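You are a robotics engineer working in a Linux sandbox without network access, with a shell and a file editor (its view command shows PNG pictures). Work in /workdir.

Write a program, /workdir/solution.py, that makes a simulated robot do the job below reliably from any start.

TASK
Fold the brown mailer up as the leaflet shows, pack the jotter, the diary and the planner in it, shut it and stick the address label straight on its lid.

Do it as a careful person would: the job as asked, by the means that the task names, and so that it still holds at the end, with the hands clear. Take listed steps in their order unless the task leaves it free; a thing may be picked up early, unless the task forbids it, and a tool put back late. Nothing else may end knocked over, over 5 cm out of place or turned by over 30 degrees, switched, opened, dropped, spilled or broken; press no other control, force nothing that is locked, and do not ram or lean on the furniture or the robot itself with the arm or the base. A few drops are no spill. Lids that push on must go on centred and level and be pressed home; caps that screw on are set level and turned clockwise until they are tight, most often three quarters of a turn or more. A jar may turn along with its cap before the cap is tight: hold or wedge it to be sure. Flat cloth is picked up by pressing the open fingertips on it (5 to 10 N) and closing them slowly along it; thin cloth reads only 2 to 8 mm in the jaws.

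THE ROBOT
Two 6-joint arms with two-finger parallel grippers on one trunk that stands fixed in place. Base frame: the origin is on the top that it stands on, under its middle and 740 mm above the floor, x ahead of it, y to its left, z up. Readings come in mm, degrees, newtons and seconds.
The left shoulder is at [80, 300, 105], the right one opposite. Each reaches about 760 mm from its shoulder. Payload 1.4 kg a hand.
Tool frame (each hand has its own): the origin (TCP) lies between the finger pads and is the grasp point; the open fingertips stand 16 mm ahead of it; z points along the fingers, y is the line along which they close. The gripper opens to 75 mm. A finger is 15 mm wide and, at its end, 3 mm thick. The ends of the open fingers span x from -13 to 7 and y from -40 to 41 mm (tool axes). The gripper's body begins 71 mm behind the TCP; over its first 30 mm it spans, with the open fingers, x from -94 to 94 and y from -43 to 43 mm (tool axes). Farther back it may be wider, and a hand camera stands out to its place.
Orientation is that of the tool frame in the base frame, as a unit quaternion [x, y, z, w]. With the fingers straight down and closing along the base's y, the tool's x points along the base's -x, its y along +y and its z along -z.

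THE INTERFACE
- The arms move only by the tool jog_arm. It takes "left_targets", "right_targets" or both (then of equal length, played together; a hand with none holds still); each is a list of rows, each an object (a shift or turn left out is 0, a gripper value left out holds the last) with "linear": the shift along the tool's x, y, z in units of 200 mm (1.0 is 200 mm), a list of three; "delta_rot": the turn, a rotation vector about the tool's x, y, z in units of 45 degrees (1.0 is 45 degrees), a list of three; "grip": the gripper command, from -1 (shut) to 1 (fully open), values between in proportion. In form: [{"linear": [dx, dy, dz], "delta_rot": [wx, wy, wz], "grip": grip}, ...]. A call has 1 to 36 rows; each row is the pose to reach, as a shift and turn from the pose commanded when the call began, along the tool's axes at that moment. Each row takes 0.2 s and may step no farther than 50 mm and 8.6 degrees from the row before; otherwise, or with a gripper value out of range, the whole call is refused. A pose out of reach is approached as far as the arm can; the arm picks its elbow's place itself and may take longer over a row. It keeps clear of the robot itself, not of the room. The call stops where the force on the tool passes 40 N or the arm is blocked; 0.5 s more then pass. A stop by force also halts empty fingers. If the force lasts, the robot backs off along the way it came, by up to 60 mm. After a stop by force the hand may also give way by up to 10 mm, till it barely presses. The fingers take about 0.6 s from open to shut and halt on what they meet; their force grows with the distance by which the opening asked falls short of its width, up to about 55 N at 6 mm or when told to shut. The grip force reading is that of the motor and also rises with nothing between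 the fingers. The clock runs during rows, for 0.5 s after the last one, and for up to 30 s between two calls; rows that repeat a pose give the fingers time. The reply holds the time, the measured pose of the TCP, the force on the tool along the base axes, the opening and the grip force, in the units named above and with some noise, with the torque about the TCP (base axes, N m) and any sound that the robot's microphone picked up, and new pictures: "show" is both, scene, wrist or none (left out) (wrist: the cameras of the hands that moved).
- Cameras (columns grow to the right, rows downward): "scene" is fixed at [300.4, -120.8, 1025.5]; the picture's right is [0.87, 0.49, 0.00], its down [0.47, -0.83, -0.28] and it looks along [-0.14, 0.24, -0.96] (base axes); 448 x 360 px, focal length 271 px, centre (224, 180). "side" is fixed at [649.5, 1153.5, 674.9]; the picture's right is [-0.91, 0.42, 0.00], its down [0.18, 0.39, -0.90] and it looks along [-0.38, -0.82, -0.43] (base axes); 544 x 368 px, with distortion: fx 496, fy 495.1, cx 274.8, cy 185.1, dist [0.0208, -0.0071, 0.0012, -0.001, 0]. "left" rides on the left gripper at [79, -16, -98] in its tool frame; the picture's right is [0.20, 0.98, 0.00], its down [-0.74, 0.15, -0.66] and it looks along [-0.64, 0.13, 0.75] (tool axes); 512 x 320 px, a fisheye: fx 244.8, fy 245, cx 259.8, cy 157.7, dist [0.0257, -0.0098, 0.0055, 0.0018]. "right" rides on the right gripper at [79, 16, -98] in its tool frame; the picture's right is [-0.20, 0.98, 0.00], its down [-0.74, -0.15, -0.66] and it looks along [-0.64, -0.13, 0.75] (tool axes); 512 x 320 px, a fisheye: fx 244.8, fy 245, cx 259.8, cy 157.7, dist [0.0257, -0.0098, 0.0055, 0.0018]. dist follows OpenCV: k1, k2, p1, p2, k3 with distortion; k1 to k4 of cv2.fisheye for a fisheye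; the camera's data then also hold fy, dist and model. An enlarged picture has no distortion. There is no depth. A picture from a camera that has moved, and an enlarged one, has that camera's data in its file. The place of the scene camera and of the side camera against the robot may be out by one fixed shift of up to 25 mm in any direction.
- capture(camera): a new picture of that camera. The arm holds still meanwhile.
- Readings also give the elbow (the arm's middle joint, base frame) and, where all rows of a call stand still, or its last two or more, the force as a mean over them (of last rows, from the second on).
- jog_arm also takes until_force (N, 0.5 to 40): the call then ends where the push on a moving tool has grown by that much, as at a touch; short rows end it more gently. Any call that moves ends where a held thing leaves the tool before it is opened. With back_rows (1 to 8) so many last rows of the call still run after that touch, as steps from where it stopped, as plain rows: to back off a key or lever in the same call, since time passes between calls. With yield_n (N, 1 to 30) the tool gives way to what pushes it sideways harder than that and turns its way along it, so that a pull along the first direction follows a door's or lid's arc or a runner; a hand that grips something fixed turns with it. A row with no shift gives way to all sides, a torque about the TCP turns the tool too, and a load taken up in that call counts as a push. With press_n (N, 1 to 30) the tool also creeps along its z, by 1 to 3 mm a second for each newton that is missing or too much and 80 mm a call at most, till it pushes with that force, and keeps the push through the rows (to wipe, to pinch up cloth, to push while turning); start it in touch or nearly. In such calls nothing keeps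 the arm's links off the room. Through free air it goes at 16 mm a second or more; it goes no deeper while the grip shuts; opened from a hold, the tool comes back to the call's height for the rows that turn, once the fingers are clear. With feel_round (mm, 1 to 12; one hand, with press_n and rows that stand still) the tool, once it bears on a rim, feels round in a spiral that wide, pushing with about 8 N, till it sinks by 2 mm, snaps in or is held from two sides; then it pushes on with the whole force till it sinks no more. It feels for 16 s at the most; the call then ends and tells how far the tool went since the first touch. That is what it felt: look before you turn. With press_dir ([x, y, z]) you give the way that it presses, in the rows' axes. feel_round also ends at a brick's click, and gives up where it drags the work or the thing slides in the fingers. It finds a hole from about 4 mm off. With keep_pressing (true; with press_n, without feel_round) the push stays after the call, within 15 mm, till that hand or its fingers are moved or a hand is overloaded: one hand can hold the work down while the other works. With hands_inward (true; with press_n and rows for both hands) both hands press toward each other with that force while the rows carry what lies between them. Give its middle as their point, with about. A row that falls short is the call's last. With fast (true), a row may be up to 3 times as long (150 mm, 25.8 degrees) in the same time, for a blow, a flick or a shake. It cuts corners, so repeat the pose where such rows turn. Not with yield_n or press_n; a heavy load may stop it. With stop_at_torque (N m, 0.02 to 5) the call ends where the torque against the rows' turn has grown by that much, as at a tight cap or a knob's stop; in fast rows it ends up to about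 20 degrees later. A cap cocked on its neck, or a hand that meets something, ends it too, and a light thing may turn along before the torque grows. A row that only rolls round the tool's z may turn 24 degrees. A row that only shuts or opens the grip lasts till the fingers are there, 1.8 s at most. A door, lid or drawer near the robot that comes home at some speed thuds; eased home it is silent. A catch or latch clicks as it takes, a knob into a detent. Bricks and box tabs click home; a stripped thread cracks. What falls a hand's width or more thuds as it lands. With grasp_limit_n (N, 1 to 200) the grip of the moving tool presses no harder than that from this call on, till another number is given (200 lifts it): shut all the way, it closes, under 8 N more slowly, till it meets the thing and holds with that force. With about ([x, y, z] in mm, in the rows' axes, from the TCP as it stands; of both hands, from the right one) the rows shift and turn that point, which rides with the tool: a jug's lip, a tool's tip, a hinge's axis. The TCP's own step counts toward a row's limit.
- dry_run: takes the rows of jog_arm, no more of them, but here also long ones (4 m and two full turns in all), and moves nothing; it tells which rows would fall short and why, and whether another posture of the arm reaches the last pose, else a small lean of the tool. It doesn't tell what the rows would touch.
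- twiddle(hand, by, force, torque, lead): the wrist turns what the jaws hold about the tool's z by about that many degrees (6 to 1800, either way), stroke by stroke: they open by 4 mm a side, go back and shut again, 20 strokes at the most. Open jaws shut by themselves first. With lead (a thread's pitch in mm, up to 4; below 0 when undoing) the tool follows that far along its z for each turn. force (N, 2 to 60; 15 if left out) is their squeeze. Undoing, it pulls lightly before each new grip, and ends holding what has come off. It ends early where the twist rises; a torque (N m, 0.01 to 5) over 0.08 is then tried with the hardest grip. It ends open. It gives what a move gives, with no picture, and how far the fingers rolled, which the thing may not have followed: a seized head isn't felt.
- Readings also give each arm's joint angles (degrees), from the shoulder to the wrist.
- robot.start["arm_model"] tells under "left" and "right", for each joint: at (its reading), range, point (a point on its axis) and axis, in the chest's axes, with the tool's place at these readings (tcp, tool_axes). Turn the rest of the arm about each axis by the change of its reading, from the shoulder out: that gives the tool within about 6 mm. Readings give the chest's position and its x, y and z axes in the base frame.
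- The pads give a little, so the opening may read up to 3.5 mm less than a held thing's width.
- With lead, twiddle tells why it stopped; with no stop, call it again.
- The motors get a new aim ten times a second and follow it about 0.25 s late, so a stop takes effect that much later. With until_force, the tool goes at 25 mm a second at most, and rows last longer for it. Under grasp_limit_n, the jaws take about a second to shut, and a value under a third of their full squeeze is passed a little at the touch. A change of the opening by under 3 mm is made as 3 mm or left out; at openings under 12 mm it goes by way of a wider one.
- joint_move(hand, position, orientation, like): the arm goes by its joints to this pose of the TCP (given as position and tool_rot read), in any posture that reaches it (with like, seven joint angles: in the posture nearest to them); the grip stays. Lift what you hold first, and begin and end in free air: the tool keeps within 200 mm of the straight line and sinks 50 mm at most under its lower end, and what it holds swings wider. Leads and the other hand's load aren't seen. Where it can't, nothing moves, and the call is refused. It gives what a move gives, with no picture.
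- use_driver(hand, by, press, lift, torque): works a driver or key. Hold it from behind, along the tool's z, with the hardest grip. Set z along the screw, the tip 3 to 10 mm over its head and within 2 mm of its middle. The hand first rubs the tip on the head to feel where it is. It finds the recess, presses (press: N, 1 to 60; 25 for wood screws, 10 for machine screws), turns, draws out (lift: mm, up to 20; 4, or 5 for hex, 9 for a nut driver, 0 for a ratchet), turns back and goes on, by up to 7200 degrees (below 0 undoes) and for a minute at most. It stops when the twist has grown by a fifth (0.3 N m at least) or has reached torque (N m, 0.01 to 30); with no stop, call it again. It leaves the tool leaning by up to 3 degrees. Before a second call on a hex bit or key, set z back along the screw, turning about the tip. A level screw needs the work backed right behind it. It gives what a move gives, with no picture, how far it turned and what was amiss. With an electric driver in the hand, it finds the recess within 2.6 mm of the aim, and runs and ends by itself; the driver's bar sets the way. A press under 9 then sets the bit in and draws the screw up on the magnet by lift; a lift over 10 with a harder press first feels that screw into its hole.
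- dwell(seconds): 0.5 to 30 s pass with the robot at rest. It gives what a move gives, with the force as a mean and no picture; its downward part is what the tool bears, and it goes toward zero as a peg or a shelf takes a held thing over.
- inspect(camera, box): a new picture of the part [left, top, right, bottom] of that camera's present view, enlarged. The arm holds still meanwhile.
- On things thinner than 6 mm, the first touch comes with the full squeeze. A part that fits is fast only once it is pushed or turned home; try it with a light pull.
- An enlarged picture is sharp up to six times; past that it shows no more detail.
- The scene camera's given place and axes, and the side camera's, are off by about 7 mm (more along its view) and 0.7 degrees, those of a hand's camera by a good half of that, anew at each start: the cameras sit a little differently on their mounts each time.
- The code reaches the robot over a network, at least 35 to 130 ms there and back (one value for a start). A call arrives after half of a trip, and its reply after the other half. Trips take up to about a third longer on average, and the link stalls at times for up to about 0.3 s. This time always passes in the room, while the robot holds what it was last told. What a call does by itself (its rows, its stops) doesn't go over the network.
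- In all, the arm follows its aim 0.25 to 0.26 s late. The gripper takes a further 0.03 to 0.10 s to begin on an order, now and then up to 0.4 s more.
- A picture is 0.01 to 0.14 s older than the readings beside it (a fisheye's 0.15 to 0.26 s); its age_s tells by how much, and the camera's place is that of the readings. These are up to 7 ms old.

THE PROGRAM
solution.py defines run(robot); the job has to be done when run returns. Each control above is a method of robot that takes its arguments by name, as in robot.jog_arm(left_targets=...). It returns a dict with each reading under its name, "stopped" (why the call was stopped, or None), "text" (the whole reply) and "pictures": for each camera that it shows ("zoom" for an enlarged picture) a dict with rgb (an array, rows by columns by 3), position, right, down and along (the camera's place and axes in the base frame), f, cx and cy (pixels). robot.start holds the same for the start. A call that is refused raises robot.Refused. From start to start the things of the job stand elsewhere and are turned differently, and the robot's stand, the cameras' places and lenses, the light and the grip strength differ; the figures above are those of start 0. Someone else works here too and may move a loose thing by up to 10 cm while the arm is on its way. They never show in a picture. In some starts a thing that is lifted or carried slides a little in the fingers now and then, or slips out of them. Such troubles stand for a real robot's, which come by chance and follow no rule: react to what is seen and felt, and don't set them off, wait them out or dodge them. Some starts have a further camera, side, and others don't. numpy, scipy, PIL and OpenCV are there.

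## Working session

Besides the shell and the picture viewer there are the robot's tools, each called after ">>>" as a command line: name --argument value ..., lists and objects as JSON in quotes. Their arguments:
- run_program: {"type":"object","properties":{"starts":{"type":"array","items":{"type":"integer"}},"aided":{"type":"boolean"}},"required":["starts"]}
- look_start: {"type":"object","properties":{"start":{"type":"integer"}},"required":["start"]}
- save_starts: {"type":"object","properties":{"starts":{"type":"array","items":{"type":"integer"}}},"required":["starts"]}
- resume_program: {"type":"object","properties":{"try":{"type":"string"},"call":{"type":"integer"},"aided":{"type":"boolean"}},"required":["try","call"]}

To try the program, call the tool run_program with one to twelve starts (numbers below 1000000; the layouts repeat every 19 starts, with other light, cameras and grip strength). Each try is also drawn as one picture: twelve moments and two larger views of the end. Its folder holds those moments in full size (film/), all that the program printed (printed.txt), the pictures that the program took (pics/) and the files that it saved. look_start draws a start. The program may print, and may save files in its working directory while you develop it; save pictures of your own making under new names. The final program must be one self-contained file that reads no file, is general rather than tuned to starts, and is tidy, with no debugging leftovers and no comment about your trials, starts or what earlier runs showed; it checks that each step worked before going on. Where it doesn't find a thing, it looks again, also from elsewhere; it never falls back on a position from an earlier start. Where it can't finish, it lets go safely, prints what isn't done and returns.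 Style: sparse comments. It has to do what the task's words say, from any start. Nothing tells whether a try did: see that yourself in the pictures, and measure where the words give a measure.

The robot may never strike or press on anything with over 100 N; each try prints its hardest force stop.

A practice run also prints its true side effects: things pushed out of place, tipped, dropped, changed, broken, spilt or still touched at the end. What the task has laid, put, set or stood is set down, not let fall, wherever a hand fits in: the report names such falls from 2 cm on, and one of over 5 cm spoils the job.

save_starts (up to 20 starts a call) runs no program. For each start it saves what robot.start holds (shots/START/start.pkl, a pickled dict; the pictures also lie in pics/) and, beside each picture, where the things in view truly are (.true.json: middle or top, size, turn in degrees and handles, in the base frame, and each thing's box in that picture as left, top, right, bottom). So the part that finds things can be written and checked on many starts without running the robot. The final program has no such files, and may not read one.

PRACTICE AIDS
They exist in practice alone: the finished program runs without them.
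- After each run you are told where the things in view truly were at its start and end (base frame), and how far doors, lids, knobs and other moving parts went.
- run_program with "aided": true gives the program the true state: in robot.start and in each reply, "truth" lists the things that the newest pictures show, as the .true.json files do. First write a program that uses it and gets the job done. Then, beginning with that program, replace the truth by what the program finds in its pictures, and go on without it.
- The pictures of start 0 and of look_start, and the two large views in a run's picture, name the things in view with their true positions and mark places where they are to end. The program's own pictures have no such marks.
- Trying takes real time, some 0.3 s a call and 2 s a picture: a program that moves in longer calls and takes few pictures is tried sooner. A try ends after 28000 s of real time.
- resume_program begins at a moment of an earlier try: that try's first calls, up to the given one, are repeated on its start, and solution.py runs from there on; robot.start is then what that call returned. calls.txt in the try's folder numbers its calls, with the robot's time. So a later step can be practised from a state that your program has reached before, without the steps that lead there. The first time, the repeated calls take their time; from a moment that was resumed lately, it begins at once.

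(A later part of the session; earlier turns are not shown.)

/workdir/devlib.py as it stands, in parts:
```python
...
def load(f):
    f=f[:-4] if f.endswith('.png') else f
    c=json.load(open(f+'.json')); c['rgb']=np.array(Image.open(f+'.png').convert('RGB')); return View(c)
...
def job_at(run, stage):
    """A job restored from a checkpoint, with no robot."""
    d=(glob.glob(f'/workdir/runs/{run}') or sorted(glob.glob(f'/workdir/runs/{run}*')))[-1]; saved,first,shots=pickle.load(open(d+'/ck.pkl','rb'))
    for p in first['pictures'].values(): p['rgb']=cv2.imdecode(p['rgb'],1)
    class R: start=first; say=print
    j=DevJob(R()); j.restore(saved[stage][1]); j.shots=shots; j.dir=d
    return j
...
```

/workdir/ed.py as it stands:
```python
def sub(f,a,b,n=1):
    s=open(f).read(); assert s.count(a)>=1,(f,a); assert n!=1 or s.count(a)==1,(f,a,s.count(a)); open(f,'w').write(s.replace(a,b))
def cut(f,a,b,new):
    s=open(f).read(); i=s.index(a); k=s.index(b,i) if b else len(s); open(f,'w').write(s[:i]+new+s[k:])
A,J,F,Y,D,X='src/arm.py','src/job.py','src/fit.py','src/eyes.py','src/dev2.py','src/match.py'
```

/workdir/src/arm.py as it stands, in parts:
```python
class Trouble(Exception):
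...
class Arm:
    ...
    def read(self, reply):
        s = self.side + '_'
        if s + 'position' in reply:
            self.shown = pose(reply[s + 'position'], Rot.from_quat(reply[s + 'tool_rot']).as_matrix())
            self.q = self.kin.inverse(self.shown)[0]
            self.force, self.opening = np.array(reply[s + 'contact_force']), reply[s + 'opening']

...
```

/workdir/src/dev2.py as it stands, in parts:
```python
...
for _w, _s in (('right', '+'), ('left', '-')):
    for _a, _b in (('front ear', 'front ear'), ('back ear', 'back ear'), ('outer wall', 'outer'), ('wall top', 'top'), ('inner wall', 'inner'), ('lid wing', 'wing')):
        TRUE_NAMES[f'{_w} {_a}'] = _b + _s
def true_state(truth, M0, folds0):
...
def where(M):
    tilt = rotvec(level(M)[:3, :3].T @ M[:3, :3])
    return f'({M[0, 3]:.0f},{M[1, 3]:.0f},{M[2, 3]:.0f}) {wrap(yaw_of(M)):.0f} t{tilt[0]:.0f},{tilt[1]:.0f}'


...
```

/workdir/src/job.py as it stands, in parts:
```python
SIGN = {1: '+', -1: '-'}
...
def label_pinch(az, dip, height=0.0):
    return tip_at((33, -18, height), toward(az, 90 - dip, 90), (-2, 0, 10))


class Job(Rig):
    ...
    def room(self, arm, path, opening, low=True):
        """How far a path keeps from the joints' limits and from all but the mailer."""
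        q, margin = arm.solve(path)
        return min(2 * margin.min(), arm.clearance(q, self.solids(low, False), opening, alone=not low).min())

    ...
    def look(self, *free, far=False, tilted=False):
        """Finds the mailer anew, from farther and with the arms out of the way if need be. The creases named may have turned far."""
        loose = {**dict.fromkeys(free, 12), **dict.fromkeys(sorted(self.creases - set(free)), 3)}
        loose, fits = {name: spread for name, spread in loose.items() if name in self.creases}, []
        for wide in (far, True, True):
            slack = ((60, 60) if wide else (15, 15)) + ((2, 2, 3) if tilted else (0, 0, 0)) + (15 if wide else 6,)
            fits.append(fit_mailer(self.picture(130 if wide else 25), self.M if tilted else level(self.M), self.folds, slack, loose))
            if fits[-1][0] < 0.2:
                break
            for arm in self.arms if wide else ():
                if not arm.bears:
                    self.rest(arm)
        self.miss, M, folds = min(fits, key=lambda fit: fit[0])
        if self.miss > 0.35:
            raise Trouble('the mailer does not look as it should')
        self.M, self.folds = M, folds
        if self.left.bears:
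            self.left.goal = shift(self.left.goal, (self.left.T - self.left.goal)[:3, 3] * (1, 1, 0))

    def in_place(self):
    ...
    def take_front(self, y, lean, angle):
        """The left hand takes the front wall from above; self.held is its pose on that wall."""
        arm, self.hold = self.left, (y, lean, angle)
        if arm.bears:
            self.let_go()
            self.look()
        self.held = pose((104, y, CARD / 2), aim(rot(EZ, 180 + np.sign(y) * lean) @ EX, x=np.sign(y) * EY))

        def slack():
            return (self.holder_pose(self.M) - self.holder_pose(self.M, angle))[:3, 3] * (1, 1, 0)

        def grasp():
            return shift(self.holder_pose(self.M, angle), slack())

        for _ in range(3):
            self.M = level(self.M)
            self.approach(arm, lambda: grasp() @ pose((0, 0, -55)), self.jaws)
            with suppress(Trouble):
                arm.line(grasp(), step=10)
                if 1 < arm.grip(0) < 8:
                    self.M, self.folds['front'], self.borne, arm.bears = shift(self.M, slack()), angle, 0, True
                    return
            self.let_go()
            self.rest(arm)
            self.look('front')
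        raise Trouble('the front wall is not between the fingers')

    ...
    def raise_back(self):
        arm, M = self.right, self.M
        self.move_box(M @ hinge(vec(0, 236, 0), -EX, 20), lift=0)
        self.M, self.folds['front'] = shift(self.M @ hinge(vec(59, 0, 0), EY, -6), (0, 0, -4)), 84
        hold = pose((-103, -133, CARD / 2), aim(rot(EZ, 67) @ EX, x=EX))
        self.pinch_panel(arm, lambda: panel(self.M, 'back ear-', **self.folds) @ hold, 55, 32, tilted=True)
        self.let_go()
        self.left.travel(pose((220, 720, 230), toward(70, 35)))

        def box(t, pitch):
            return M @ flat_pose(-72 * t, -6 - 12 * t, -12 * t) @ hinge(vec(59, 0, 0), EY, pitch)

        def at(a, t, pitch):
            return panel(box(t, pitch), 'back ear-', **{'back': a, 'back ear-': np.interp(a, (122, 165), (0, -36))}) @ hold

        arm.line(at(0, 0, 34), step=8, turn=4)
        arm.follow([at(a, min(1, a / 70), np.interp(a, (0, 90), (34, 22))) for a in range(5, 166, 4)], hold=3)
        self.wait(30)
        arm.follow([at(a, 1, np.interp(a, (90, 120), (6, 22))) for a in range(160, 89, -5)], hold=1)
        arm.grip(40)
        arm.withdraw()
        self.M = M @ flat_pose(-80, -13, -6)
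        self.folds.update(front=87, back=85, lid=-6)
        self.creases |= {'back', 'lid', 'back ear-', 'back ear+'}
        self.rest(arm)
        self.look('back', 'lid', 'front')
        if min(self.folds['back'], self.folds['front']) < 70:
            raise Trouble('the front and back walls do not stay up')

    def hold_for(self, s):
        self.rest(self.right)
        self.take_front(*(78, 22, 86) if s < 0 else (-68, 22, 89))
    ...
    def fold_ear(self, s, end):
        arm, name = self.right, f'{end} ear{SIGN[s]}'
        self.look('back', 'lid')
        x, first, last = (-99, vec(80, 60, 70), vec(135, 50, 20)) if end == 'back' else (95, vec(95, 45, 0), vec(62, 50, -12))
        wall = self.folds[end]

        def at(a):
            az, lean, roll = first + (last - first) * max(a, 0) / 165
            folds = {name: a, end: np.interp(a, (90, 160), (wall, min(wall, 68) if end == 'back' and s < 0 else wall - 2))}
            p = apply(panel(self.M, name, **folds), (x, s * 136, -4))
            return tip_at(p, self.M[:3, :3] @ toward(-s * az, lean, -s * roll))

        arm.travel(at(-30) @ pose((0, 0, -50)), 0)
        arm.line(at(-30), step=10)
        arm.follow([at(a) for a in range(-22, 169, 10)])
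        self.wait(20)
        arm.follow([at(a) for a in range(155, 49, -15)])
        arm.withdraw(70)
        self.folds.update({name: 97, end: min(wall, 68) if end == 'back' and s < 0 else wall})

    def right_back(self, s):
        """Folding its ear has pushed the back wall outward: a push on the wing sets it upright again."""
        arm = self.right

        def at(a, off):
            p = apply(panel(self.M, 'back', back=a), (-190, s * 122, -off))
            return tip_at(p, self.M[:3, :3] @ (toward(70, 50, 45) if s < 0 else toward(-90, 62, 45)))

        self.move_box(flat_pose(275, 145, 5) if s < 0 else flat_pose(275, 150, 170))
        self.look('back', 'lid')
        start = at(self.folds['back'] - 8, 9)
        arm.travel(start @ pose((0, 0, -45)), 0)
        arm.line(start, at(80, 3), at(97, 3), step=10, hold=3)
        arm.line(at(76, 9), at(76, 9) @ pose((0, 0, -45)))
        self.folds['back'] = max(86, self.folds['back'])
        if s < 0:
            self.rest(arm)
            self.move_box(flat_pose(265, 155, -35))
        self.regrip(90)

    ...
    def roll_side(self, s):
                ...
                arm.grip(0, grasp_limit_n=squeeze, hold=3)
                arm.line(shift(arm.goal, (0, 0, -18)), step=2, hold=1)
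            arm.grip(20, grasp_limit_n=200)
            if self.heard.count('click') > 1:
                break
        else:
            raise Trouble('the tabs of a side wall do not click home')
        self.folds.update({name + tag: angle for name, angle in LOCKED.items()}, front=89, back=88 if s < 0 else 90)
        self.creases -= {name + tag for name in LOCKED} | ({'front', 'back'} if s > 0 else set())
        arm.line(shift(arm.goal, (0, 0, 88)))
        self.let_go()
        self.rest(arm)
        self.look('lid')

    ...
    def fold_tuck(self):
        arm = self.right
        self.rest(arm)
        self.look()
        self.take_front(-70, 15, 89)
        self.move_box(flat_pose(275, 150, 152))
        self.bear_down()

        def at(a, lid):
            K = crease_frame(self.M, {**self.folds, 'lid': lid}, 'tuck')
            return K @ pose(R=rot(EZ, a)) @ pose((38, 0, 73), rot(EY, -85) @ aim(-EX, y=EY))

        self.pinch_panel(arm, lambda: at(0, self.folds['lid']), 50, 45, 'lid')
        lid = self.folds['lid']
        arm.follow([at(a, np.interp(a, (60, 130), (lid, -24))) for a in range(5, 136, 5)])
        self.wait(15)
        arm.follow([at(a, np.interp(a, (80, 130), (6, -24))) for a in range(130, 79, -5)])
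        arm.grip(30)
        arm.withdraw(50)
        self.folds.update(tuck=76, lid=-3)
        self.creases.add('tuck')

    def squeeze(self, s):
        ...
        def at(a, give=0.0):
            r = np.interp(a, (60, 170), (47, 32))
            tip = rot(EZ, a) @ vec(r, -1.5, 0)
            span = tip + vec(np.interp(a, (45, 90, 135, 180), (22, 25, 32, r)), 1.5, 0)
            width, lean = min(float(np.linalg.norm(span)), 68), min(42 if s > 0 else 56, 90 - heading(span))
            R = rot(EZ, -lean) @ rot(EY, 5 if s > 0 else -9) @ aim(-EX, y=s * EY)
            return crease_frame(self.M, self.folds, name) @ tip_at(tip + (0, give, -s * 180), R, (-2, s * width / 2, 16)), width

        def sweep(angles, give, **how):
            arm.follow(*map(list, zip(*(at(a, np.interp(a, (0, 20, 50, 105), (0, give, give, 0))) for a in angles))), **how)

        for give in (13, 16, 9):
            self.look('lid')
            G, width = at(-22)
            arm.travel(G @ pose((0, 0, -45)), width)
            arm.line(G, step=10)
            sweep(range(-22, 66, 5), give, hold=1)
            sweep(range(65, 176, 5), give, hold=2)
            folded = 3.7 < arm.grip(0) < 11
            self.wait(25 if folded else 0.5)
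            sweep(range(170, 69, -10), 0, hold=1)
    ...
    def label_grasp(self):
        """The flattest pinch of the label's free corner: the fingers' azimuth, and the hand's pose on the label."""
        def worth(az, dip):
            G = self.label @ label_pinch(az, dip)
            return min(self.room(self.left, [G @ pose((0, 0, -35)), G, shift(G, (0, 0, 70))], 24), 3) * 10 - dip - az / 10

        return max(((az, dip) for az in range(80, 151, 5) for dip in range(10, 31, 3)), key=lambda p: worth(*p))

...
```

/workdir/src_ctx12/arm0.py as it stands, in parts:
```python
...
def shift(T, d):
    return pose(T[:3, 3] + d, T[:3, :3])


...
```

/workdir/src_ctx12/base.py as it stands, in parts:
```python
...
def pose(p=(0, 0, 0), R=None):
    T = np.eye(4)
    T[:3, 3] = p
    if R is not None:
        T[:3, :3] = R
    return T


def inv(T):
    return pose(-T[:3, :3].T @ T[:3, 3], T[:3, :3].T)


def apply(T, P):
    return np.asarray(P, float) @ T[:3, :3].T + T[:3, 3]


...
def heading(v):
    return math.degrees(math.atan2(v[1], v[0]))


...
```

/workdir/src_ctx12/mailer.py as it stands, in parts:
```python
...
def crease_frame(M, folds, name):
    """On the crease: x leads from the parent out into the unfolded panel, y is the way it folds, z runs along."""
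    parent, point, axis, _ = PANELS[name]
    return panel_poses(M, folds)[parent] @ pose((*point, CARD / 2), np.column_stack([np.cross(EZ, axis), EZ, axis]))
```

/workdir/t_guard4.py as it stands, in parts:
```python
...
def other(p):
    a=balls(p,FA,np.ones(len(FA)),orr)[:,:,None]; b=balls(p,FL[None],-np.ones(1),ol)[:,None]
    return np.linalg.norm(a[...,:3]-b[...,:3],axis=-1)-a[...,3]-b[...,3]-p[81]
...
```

```bash
cd /workdir && cat > t_x.py <<'E'
from devlib import *
import re
for r in ('080_start26','080_start20','080_start33'):
    L=pickle.load(open(f'runs/{r}/log.pkl','rb')); saved=pickle.load(open(f'runs/{r}/ck.pkl','rb'))[0]
    print(r)
    for i in range(saved[23][0]+12,saved[24][0]):
        a={t['name'][13:].replace(' lid wing','').replace(' flap',''):round(t['now']) for t in L[i][2].get('truth',[]) if 'now' in t and ('lid' in t['name'] or 'tuck' in t['name'])}
        if a and L[i][0]!='inspect' and not 378<i<420: print(i,L[i][2].get('right_opening'),str(a).replace("'",''),end='; ')
    print()
E
python3 t_x.py; grep -n "def squeeze" -A32 src/job.py | head -5
```

```text
080_start26
370 67.1 {right: 1}; 371 67.1 {right: 1}; 372 67.1 {right: 1}; 373 61.0 {right: 11, lid: 1}; 374 5.0 {right: 4, lid: -1, tuck: 86}; 375 2.1 {right: 3, lid: -2, tuck: 87}; 376 2.1 {right: 3, lid: -2, tuck: 87}; 377 60.3 {right: 8, lid: -2}; 378 60.2 {right: 8}; 425 67.0 {right: 8}; 426 67.0 {right: 8}; 427 64.0 {right: 58, lid: 2}; 428 5.6 {right: 172, lid: -2, tuck: 87}; 429 5.4 {right: 172, lid: -2, tuck: 87}; 430 5.4 {right: 172, lid: -2, tuck: 87}; 431 60.3 {right: 104, lid: -2}; 
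080_start20
377 67.2 {right: 1}; 378 67.2 {right: 1}; 
080_start33
374 67.0 {right: 1}; 375 67.0 {right: 1}; 376 64.0 {right: 58, lid: 3}; 377 5.9 {right: 172, lid: -4, tuck: 88}; 378 5.9 {right: 172, lid: -4, tuck: 88}; 
670:    def squeeze(self, s):
671-        """One finger brings the wing round, the other backs the lid, until the two lie flat on each other."""
672-        arm, name = self.right, 'wing' + SIGN[s]
673-
674-        def at(a, give=0.0):
```

View /workdir/v/a.png

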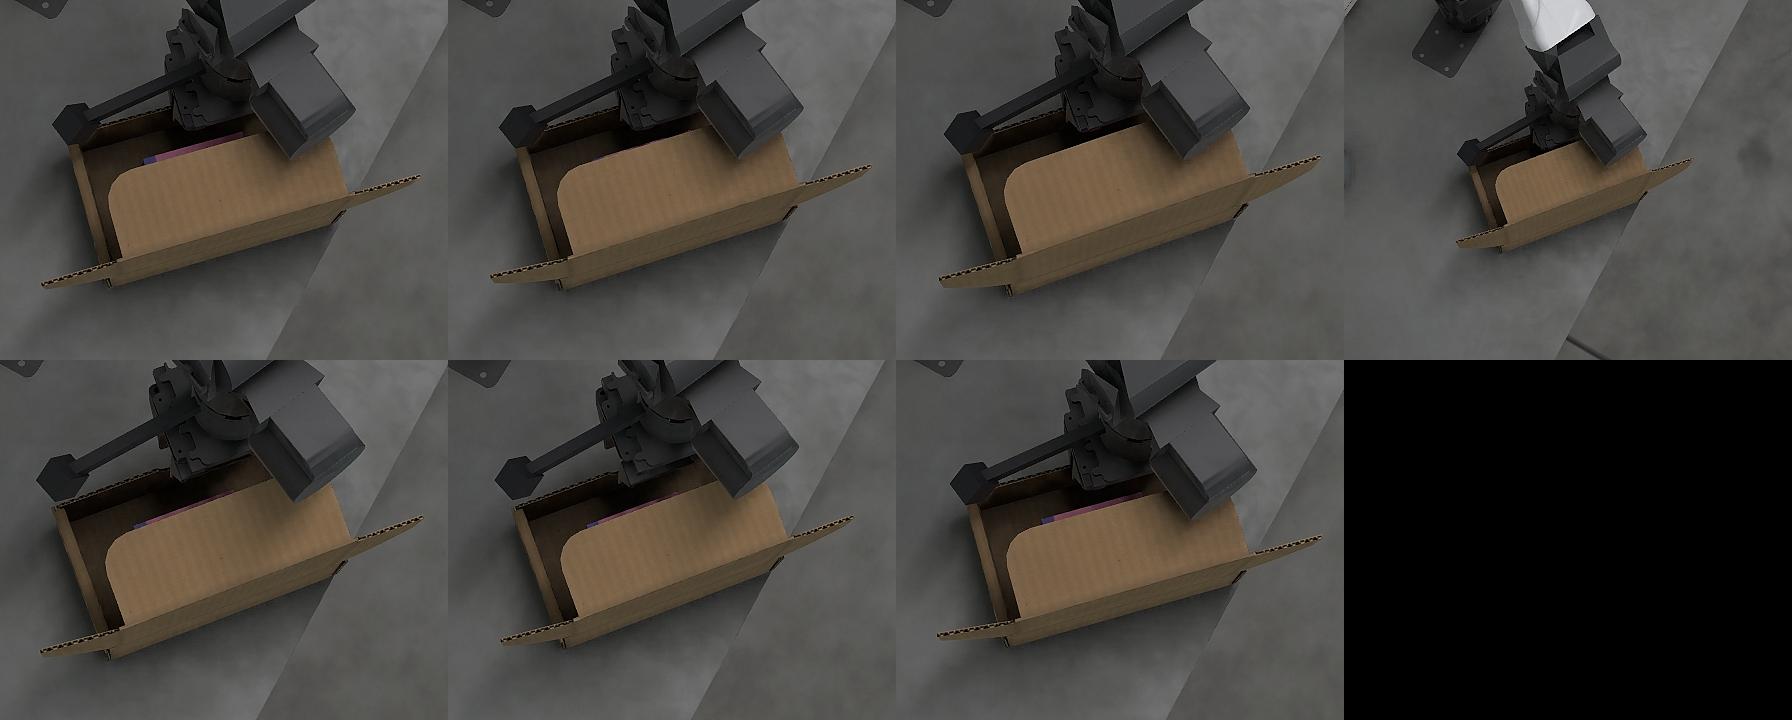

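```bash
cd /workdir && cat > t_x.py <<'E'
from devlib import *
import re
for d in sorted(glob.glob('runs/079*')+glob.glob('runs/080*')):
    L=pickle.load(open(d+'/log.pkl','rb')); saved,_,shots=pickle.load(open(d+'/ck.pkl','rb'))
    if 25 not in saved: continue
    j=job_at(d[5:],23); out=''
    for st,nm,s in((23,'right',1),(24,'left',-1)):
        sh=[x for x in shots if saved[st][0]<x['n']<=saved[st+1][0]]
        for i in range(saved[st][0],saved[st+1][0]):
            if len(L[i][1].get('right_targets',()))==19 and 'grip' in L[i][1]['right_targets'][0]:
                M,f=[x for x in sh if x['n']<=i+1][-1]['got']; r=L[i][2]; j.right.read(r)
                M2,f2,names=true_state(r['truth'],inv(j.gauge)@M,f); M2=j.gauge@M2
                K0=crease_frame(M,f,'wing'+SIGN[s]); K=crease_frame(M2,f2,'wing'+SIGN[s])
                give=apply(inv(K0)@K,(0,0,-s*180)); tip=apply(inv(K)@j.right.T,(-2,s*j.right.opening/2,16))
                out+=f"| {SIGN[s]} w{f2['wing'+SIGN[s]] if 'wing'+SIGN[s] in names else -1:.0f} lid{f2['lid'] if 'lid' in names else 99:.0f} est{f['lid']:.0f} give {give[0]:.0f},{give[1]:.0f} tip r{np.hypot(*tip[:2]):.0f} a{heading(tip):.0f} z{abs(tip[2]):.0f} "
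    print(d[5:],out)
E
python3 t_x.py
```

```text
079_start10 | + w57 lid0 est-4 give -2,8 tip r52 a58 z182 | - w56 lid2 est1 give -1,11 tip r49 a56 z178 
079_start13 | + w60 lid4 est-0 give 0,9 tip r51 a58 z182 | - w62 lid10 est-2 give -1,14 tip r45 a57 z187 
079_start14 | + w60 lid3 est-1 give 3,11 tip r47 a59 z182 | - w60 lid7 est-0 give -0,11 tip r47 a59 z181 
079_start15 | + w61 lid4 est1 give -2,7 tip r51 a59 z180 | - w60 lid8 est0 give -2,10 tip r48 a57 z182 
079_start16 | + w62 lid7 est5 give 2,13 tip r44 a61 z179 | - w63 lid7 est3 give 2,8 tip r48 a64 z180 
079_start17 | + w56 lid2 est-4 give 1,12 tip r49 a57 z184 | - w56 lid6 est-2 give -0,12 tip r47 a58 z186 
079_start2 | + w60 lid7 est1 give 4,16 tip r43 a57 z182 | - w60 lid7 est3 give -1,9 tip r48 a58 z179 
079_start5 | + w56 lid2 est-5 give 1,12 tip r46 a56 z185 | - w55 lid5 est-5 give 0,14 tip r45 a56 z186 
079_start9 | + w61 lid2 est-3 give -1,7 tip r51 a60 z185 | - w58 lid8 est-1 give -2,15 tip r46 a54 z184 
080_start19 | + w61 lid5 est2 give 0,6 tip r49 a62 z182 | - w61 lid7 est2 give -1,9 tip r49 a60 z182 
080_start20 | + w61 lid2 est-1 give 1,9 tip r49 a62 z183 | - w57 lid8 est-2 give 1,13 tip r48 a57 z187 
080_start22 | + w60 lid6 est2 give 1,11 tip r48 a59 z179 | - w62 lid8 est1 give -0,11 tip r46 a60 z182 
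080_start23 | + w62 lid6 est-0 give 1,12 tip r45 a61 z183 | - w63 lid7 est2 give 0,10 tip r47 a60 z181 
080_start25 | + w57 lid7 est1 give 5,19 tip r40 a57 z183 | - w60 lid8 est2 give -0,11 tip r47 a59 z178 
080_start26 | + w11 lid1 est-2 give -1,6 tip r51 a61 z183 | + w10 lid3 est1 give -1,5 tip r51 a65 z181 | + w10 lid2 est3 give -1,2 tip r51 a63 z181 | + w58 lid2 est-1 give -1,7 tip r52 a60 z183 | - w54 lid6 est-1 give -1,11 tip r46 a55 z183 
080_start27 | + w60 lid4 est-1 give 3,15 tip r41 a61 z182 | - w57 lid7 est-1 give -0,12 tip r47 a59 z182 
080_start30 | + w60 lid5 est1 give -0,9 tip r50 a59 z181 | - w58 lid5 est1 give -2,10 tip r49 a57 z178 
080_start31 | + w63 lid2 est-2 give 2,8 tip r50 a63 z184 | - w57 lid8 est-1 give 0,12 tip r47 a58 z184 
080_start33 | + w58 lid3 est-4 give 3,12 tip r49 a58 z184 | - w56 lid6 est-2 give 0,12 tip r46 a59 z185 
080_start37 | + w58 lid4 est-3 give 0,13 tip r46 a58 z184 | - w57 lid6 est-3 give -2,13 tip r44 a56 z184 
```

```bash
cd /workdir && cat > t_x.py <<'E'
from ed import *
sub(J,'''            r = np.interp(a, (60, 170), (47, 32))''','''            r = np.interp(a, (60, 170), (reach, 32))''')
sub(J,'''        for give in (13, 16, 9):
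            self.look('lid')''','''        for reach, give in ((43, 12), (40, 9), (45, 15)):
            self.look()''')
sub(J,'''        self.M, self.folds = M, folds
        if self.left.bears:''','''        self.M, self.folds = M, folds
        if 'lid' in self.creases:
            folds['lid'] = np.clip(folds['lid'], -13, 3)
        if self.left.bears:''')
sub(J,'''            raise Trouble('the front and back walls do not stay up')
''','''            raise Trouble('the front and back walls do not stay up')
        self.folds.update(back=84, lid=self.folds['lid'] + self.folds['back'] - 84)
        self.creases.remove('back')
''')
sub(J,"        self.look('back', 'lid')\n","        self.look()\n",3)
sub(J,"        self.folds.update(tuck=76, lid=-3)\n        self.creases.add('tuck')\n","        self.folds.update(tuck=77, lid=-2)\n")
sub(J,'''        self.look()
        self.folds.update(lid=np.clip(self.folds['lid'], -6, 3), tuck=76)
''','''        self.look()
''')
sub(J,"({'front', 'back'} if s > 0 else set())","({'front'} if s > 0 else set())")
sub(J,"self.folds['back'] = max(86, self.folds['back'])","self.folds['back'] = 85 if s < 0 else 90")
E
python3 t_x.py; cat > t_x.py <<'E'
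from devlib import *
for r in ('080_start19','080_start31','080_start37'):
    j=job_at(r,28); print(r,where(j.label),j.label_grasp()); j.left.other.q=j.left.other.q
    print('az    ',*['%4d'%a for a in range(80,211,10)])
    for dip in range(10,71,10):
        row=[]
        for az in range(80,211,10):
            G=j.label@label_pinch(az,dip)
            row.append(j.room(j.left,[G@pose((0,0,-35)),G,shift(G,(0,0,70))],24))
        print('dip %2d'%dip,*['%4d'%v for v in row])
E
python3 t_x.py
```

```text
080_start19 (46,514,75) 0 t0,0 (150, 28)
az       80   90  100  110  120  130  140  150  160  170  180  190  200  210
dip 10 -104 -103  -27  -32  -42  -28  -25  -37  -46  -54  -62  -68  -74  -79
dip 20  -80  -57  -18  -32  -56  -36  -15  -17  -29  -39  -48  -56  -63  -68
dip 30  -71  -15  -12  -28  -40  -27  -14   -2  -14  -25  -35  -43  -51  -57
dip 40  -19    1    3  -13  -20  -16   -7    6   -3  -14  -23  -31  -39  -45
dip 50    6    9    9    8   -1   -2    3    4    3   -4  -12  -20  -27  -33
dip 60    6    9    8    6    5    3    2    1    1    1   -4  -10  -16  -21
dip 70    6    9    7    5    3    1    0    0    0   -1   -1   -1   -5   -9
080_start31 (146,475,75) -30 t0,0 (145, 28)
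az       80   90  100  110  120  130  140  150  160  170  180  190  200  210
dip 10  -68  -39  -37  -48  -61  -44  -36  -43  -50  -57  -63  -68  -73  -77
dip 20  -47  -31  -30  -36  -51  -47  -30  -29  -37  -45  -52  -58  -63  -68
dip 30  -59  -26  -28  -37  -49  -36  -25  -16  -25  -33  -41  -47  -53  -58
dip 40  -56  -10  -22  -32  -39  -29  -21   -6  -15  -23  -30  -36  -42  -47
dip 50  -25    9    7   -7  -15  -16  -12   -3   -6  -13  -20  -26  -31  -36
dip 60    6    8    8    6    5    0   -4    0    0   -5  -11  -16  -21  -25
dip 70    6    9    7    5    3    1    0    0    0   -1   -3   -7  -11  -14
080_start37 (76,536,75) 12 t0,0 (120, 16)
az       80   90  100  110  120  130  140  150  160  170  180  190  200  210
dip 10  -20  -10  -19   -8  -15  -38  -53  -65  -75  -83  -90  -97 -102 -106
dip 20    0   -5  -16   -8   11  -13  -31  -46  -58  -68  -77  -84  -90  -95
dip 30    1    6   -2    0   10    2  -15  -30  -43  -54  -63  -71  -78  -82
dip 40    4    9   10    9    8    7   -3  -17  -30  -40  -50  -57  -64  -69
dip 50    6    9    9    8    6    5    3   -8  -18  -28  -36  -43  -49  -54
dip 60    6    9    8    6    5    3    2   -1   -9  -17  -24  -30  -35  -39
dip 70    6    9    7    5    3    1    0    0   -2   -7  -12  -17  -21  -24
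```

```bash
cd /workdir && ls && wc -l src/*.py && cat mk.py && cat ed.py
```

```text
__pycache__
d1.py
d2.py
d2lib.py
d3.py
d4.py
d5.py
design.py
devlib.py
dz.py
ed.py
exp
last.sh
lg.sh
lookset.py
mk.py
mk0.sh
mk1.sh
mkx.sh
mont.py
old
pics
pics.py
rehearse.py
runs
shots
solution.py
src
src_ctx10
src_ctx12
srch.py
start0
t_adj.py
t_bk.py
t_cal.py
t_cal2.py
t_cal3.py
t_cal4.py
t_cal5.py
t_cal6.py
t_col.py
t_fit.py
t_gaps.py
t_grip.py
t_guard.py
t_guard2.py
t_guard3.py
t_guard4.py
t_guard5.py
t_ik.py
t_kin.py
t_lean.py
t_look.py
t_rect.py
t_route.py
t_vp.py
t_x.py
tabs.py
tr.sh
v
   219 src/arm.py
   224 src/arm0.py
   107 src/base.py
    57 src/camera.py
    73 src/clear.py
    46 src/dev.py
    38 src/dev1.py
   147 src/dev2.py
   108 src/eyes.py
   150 src/fit.py
   956 src/job.py
    62 src/kin.py
    91 src/mailer.py
    73 src/match.py
     1 src/model.py
    43 src/oldkin.py
    56 src/solids.py
  2451 total
"""mk.py [end] | mk.py run begin [end] : dev build"""
import sys,pickle,base64,glob,py_compile
a=[x for x in sys.argv[1:] if not x.endswith('.py')]; extra=''.join('\n\n'+open(x).read() for x in sys.argv[1:] if x.endswith('.py'))
head='RESUME=FIRST=None; OFFSET=BEGIN=0; END=%d\n'%(int(a[0]) if len(a)==1 else 99)
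if len(a)>=2:
    d=(glob.glob(f'runs/{a[0]}') or sorted(glob.glob(f'runs/{a[0]}*')))[-1]; saved,first,_=pickle.load(open(d+'/ck.pkl','rb')); n,state=saved[int(a[1])]
    head=f'RESUME={base64.b64encode(state)!r}\nFIRST={base64.b64encode(pickle.dumps(first))!r}\nOFFSET={n}; BEGIN={a[1]}; END={a[2] if len(a)>2 else 99}\n'
    print('try',d[5:],'call',n)
open('solution.py','w').write(head+'\n\n'.join(open(f'src/{f}.py').read() for f in 'base kin solids mailer camera fit match arm eyes job dev dev2'.split())+extra)
py_compile.compile('solution.py',doraise=True)
def sub(f,a,b,n=1):
    s=open(f).read(); assert s.count(a)>=1,(f,a); assert n!=1 or s.count(a)==1,(f,a,s.count(a)); open(f,'w').write(s.replace(a,b))
def cut(f,a,b,new):
    s=open(f).read(); i=s.index(a); k=s.index(b,i) if b else len(s); open(f,'w').write(s[:i]+new+s[k:])
A,J,F,Y,D,X='src/arm.py','src/job.py','src/fit.py','src/eyes.py','src/dev2.py','src/match.py'
```

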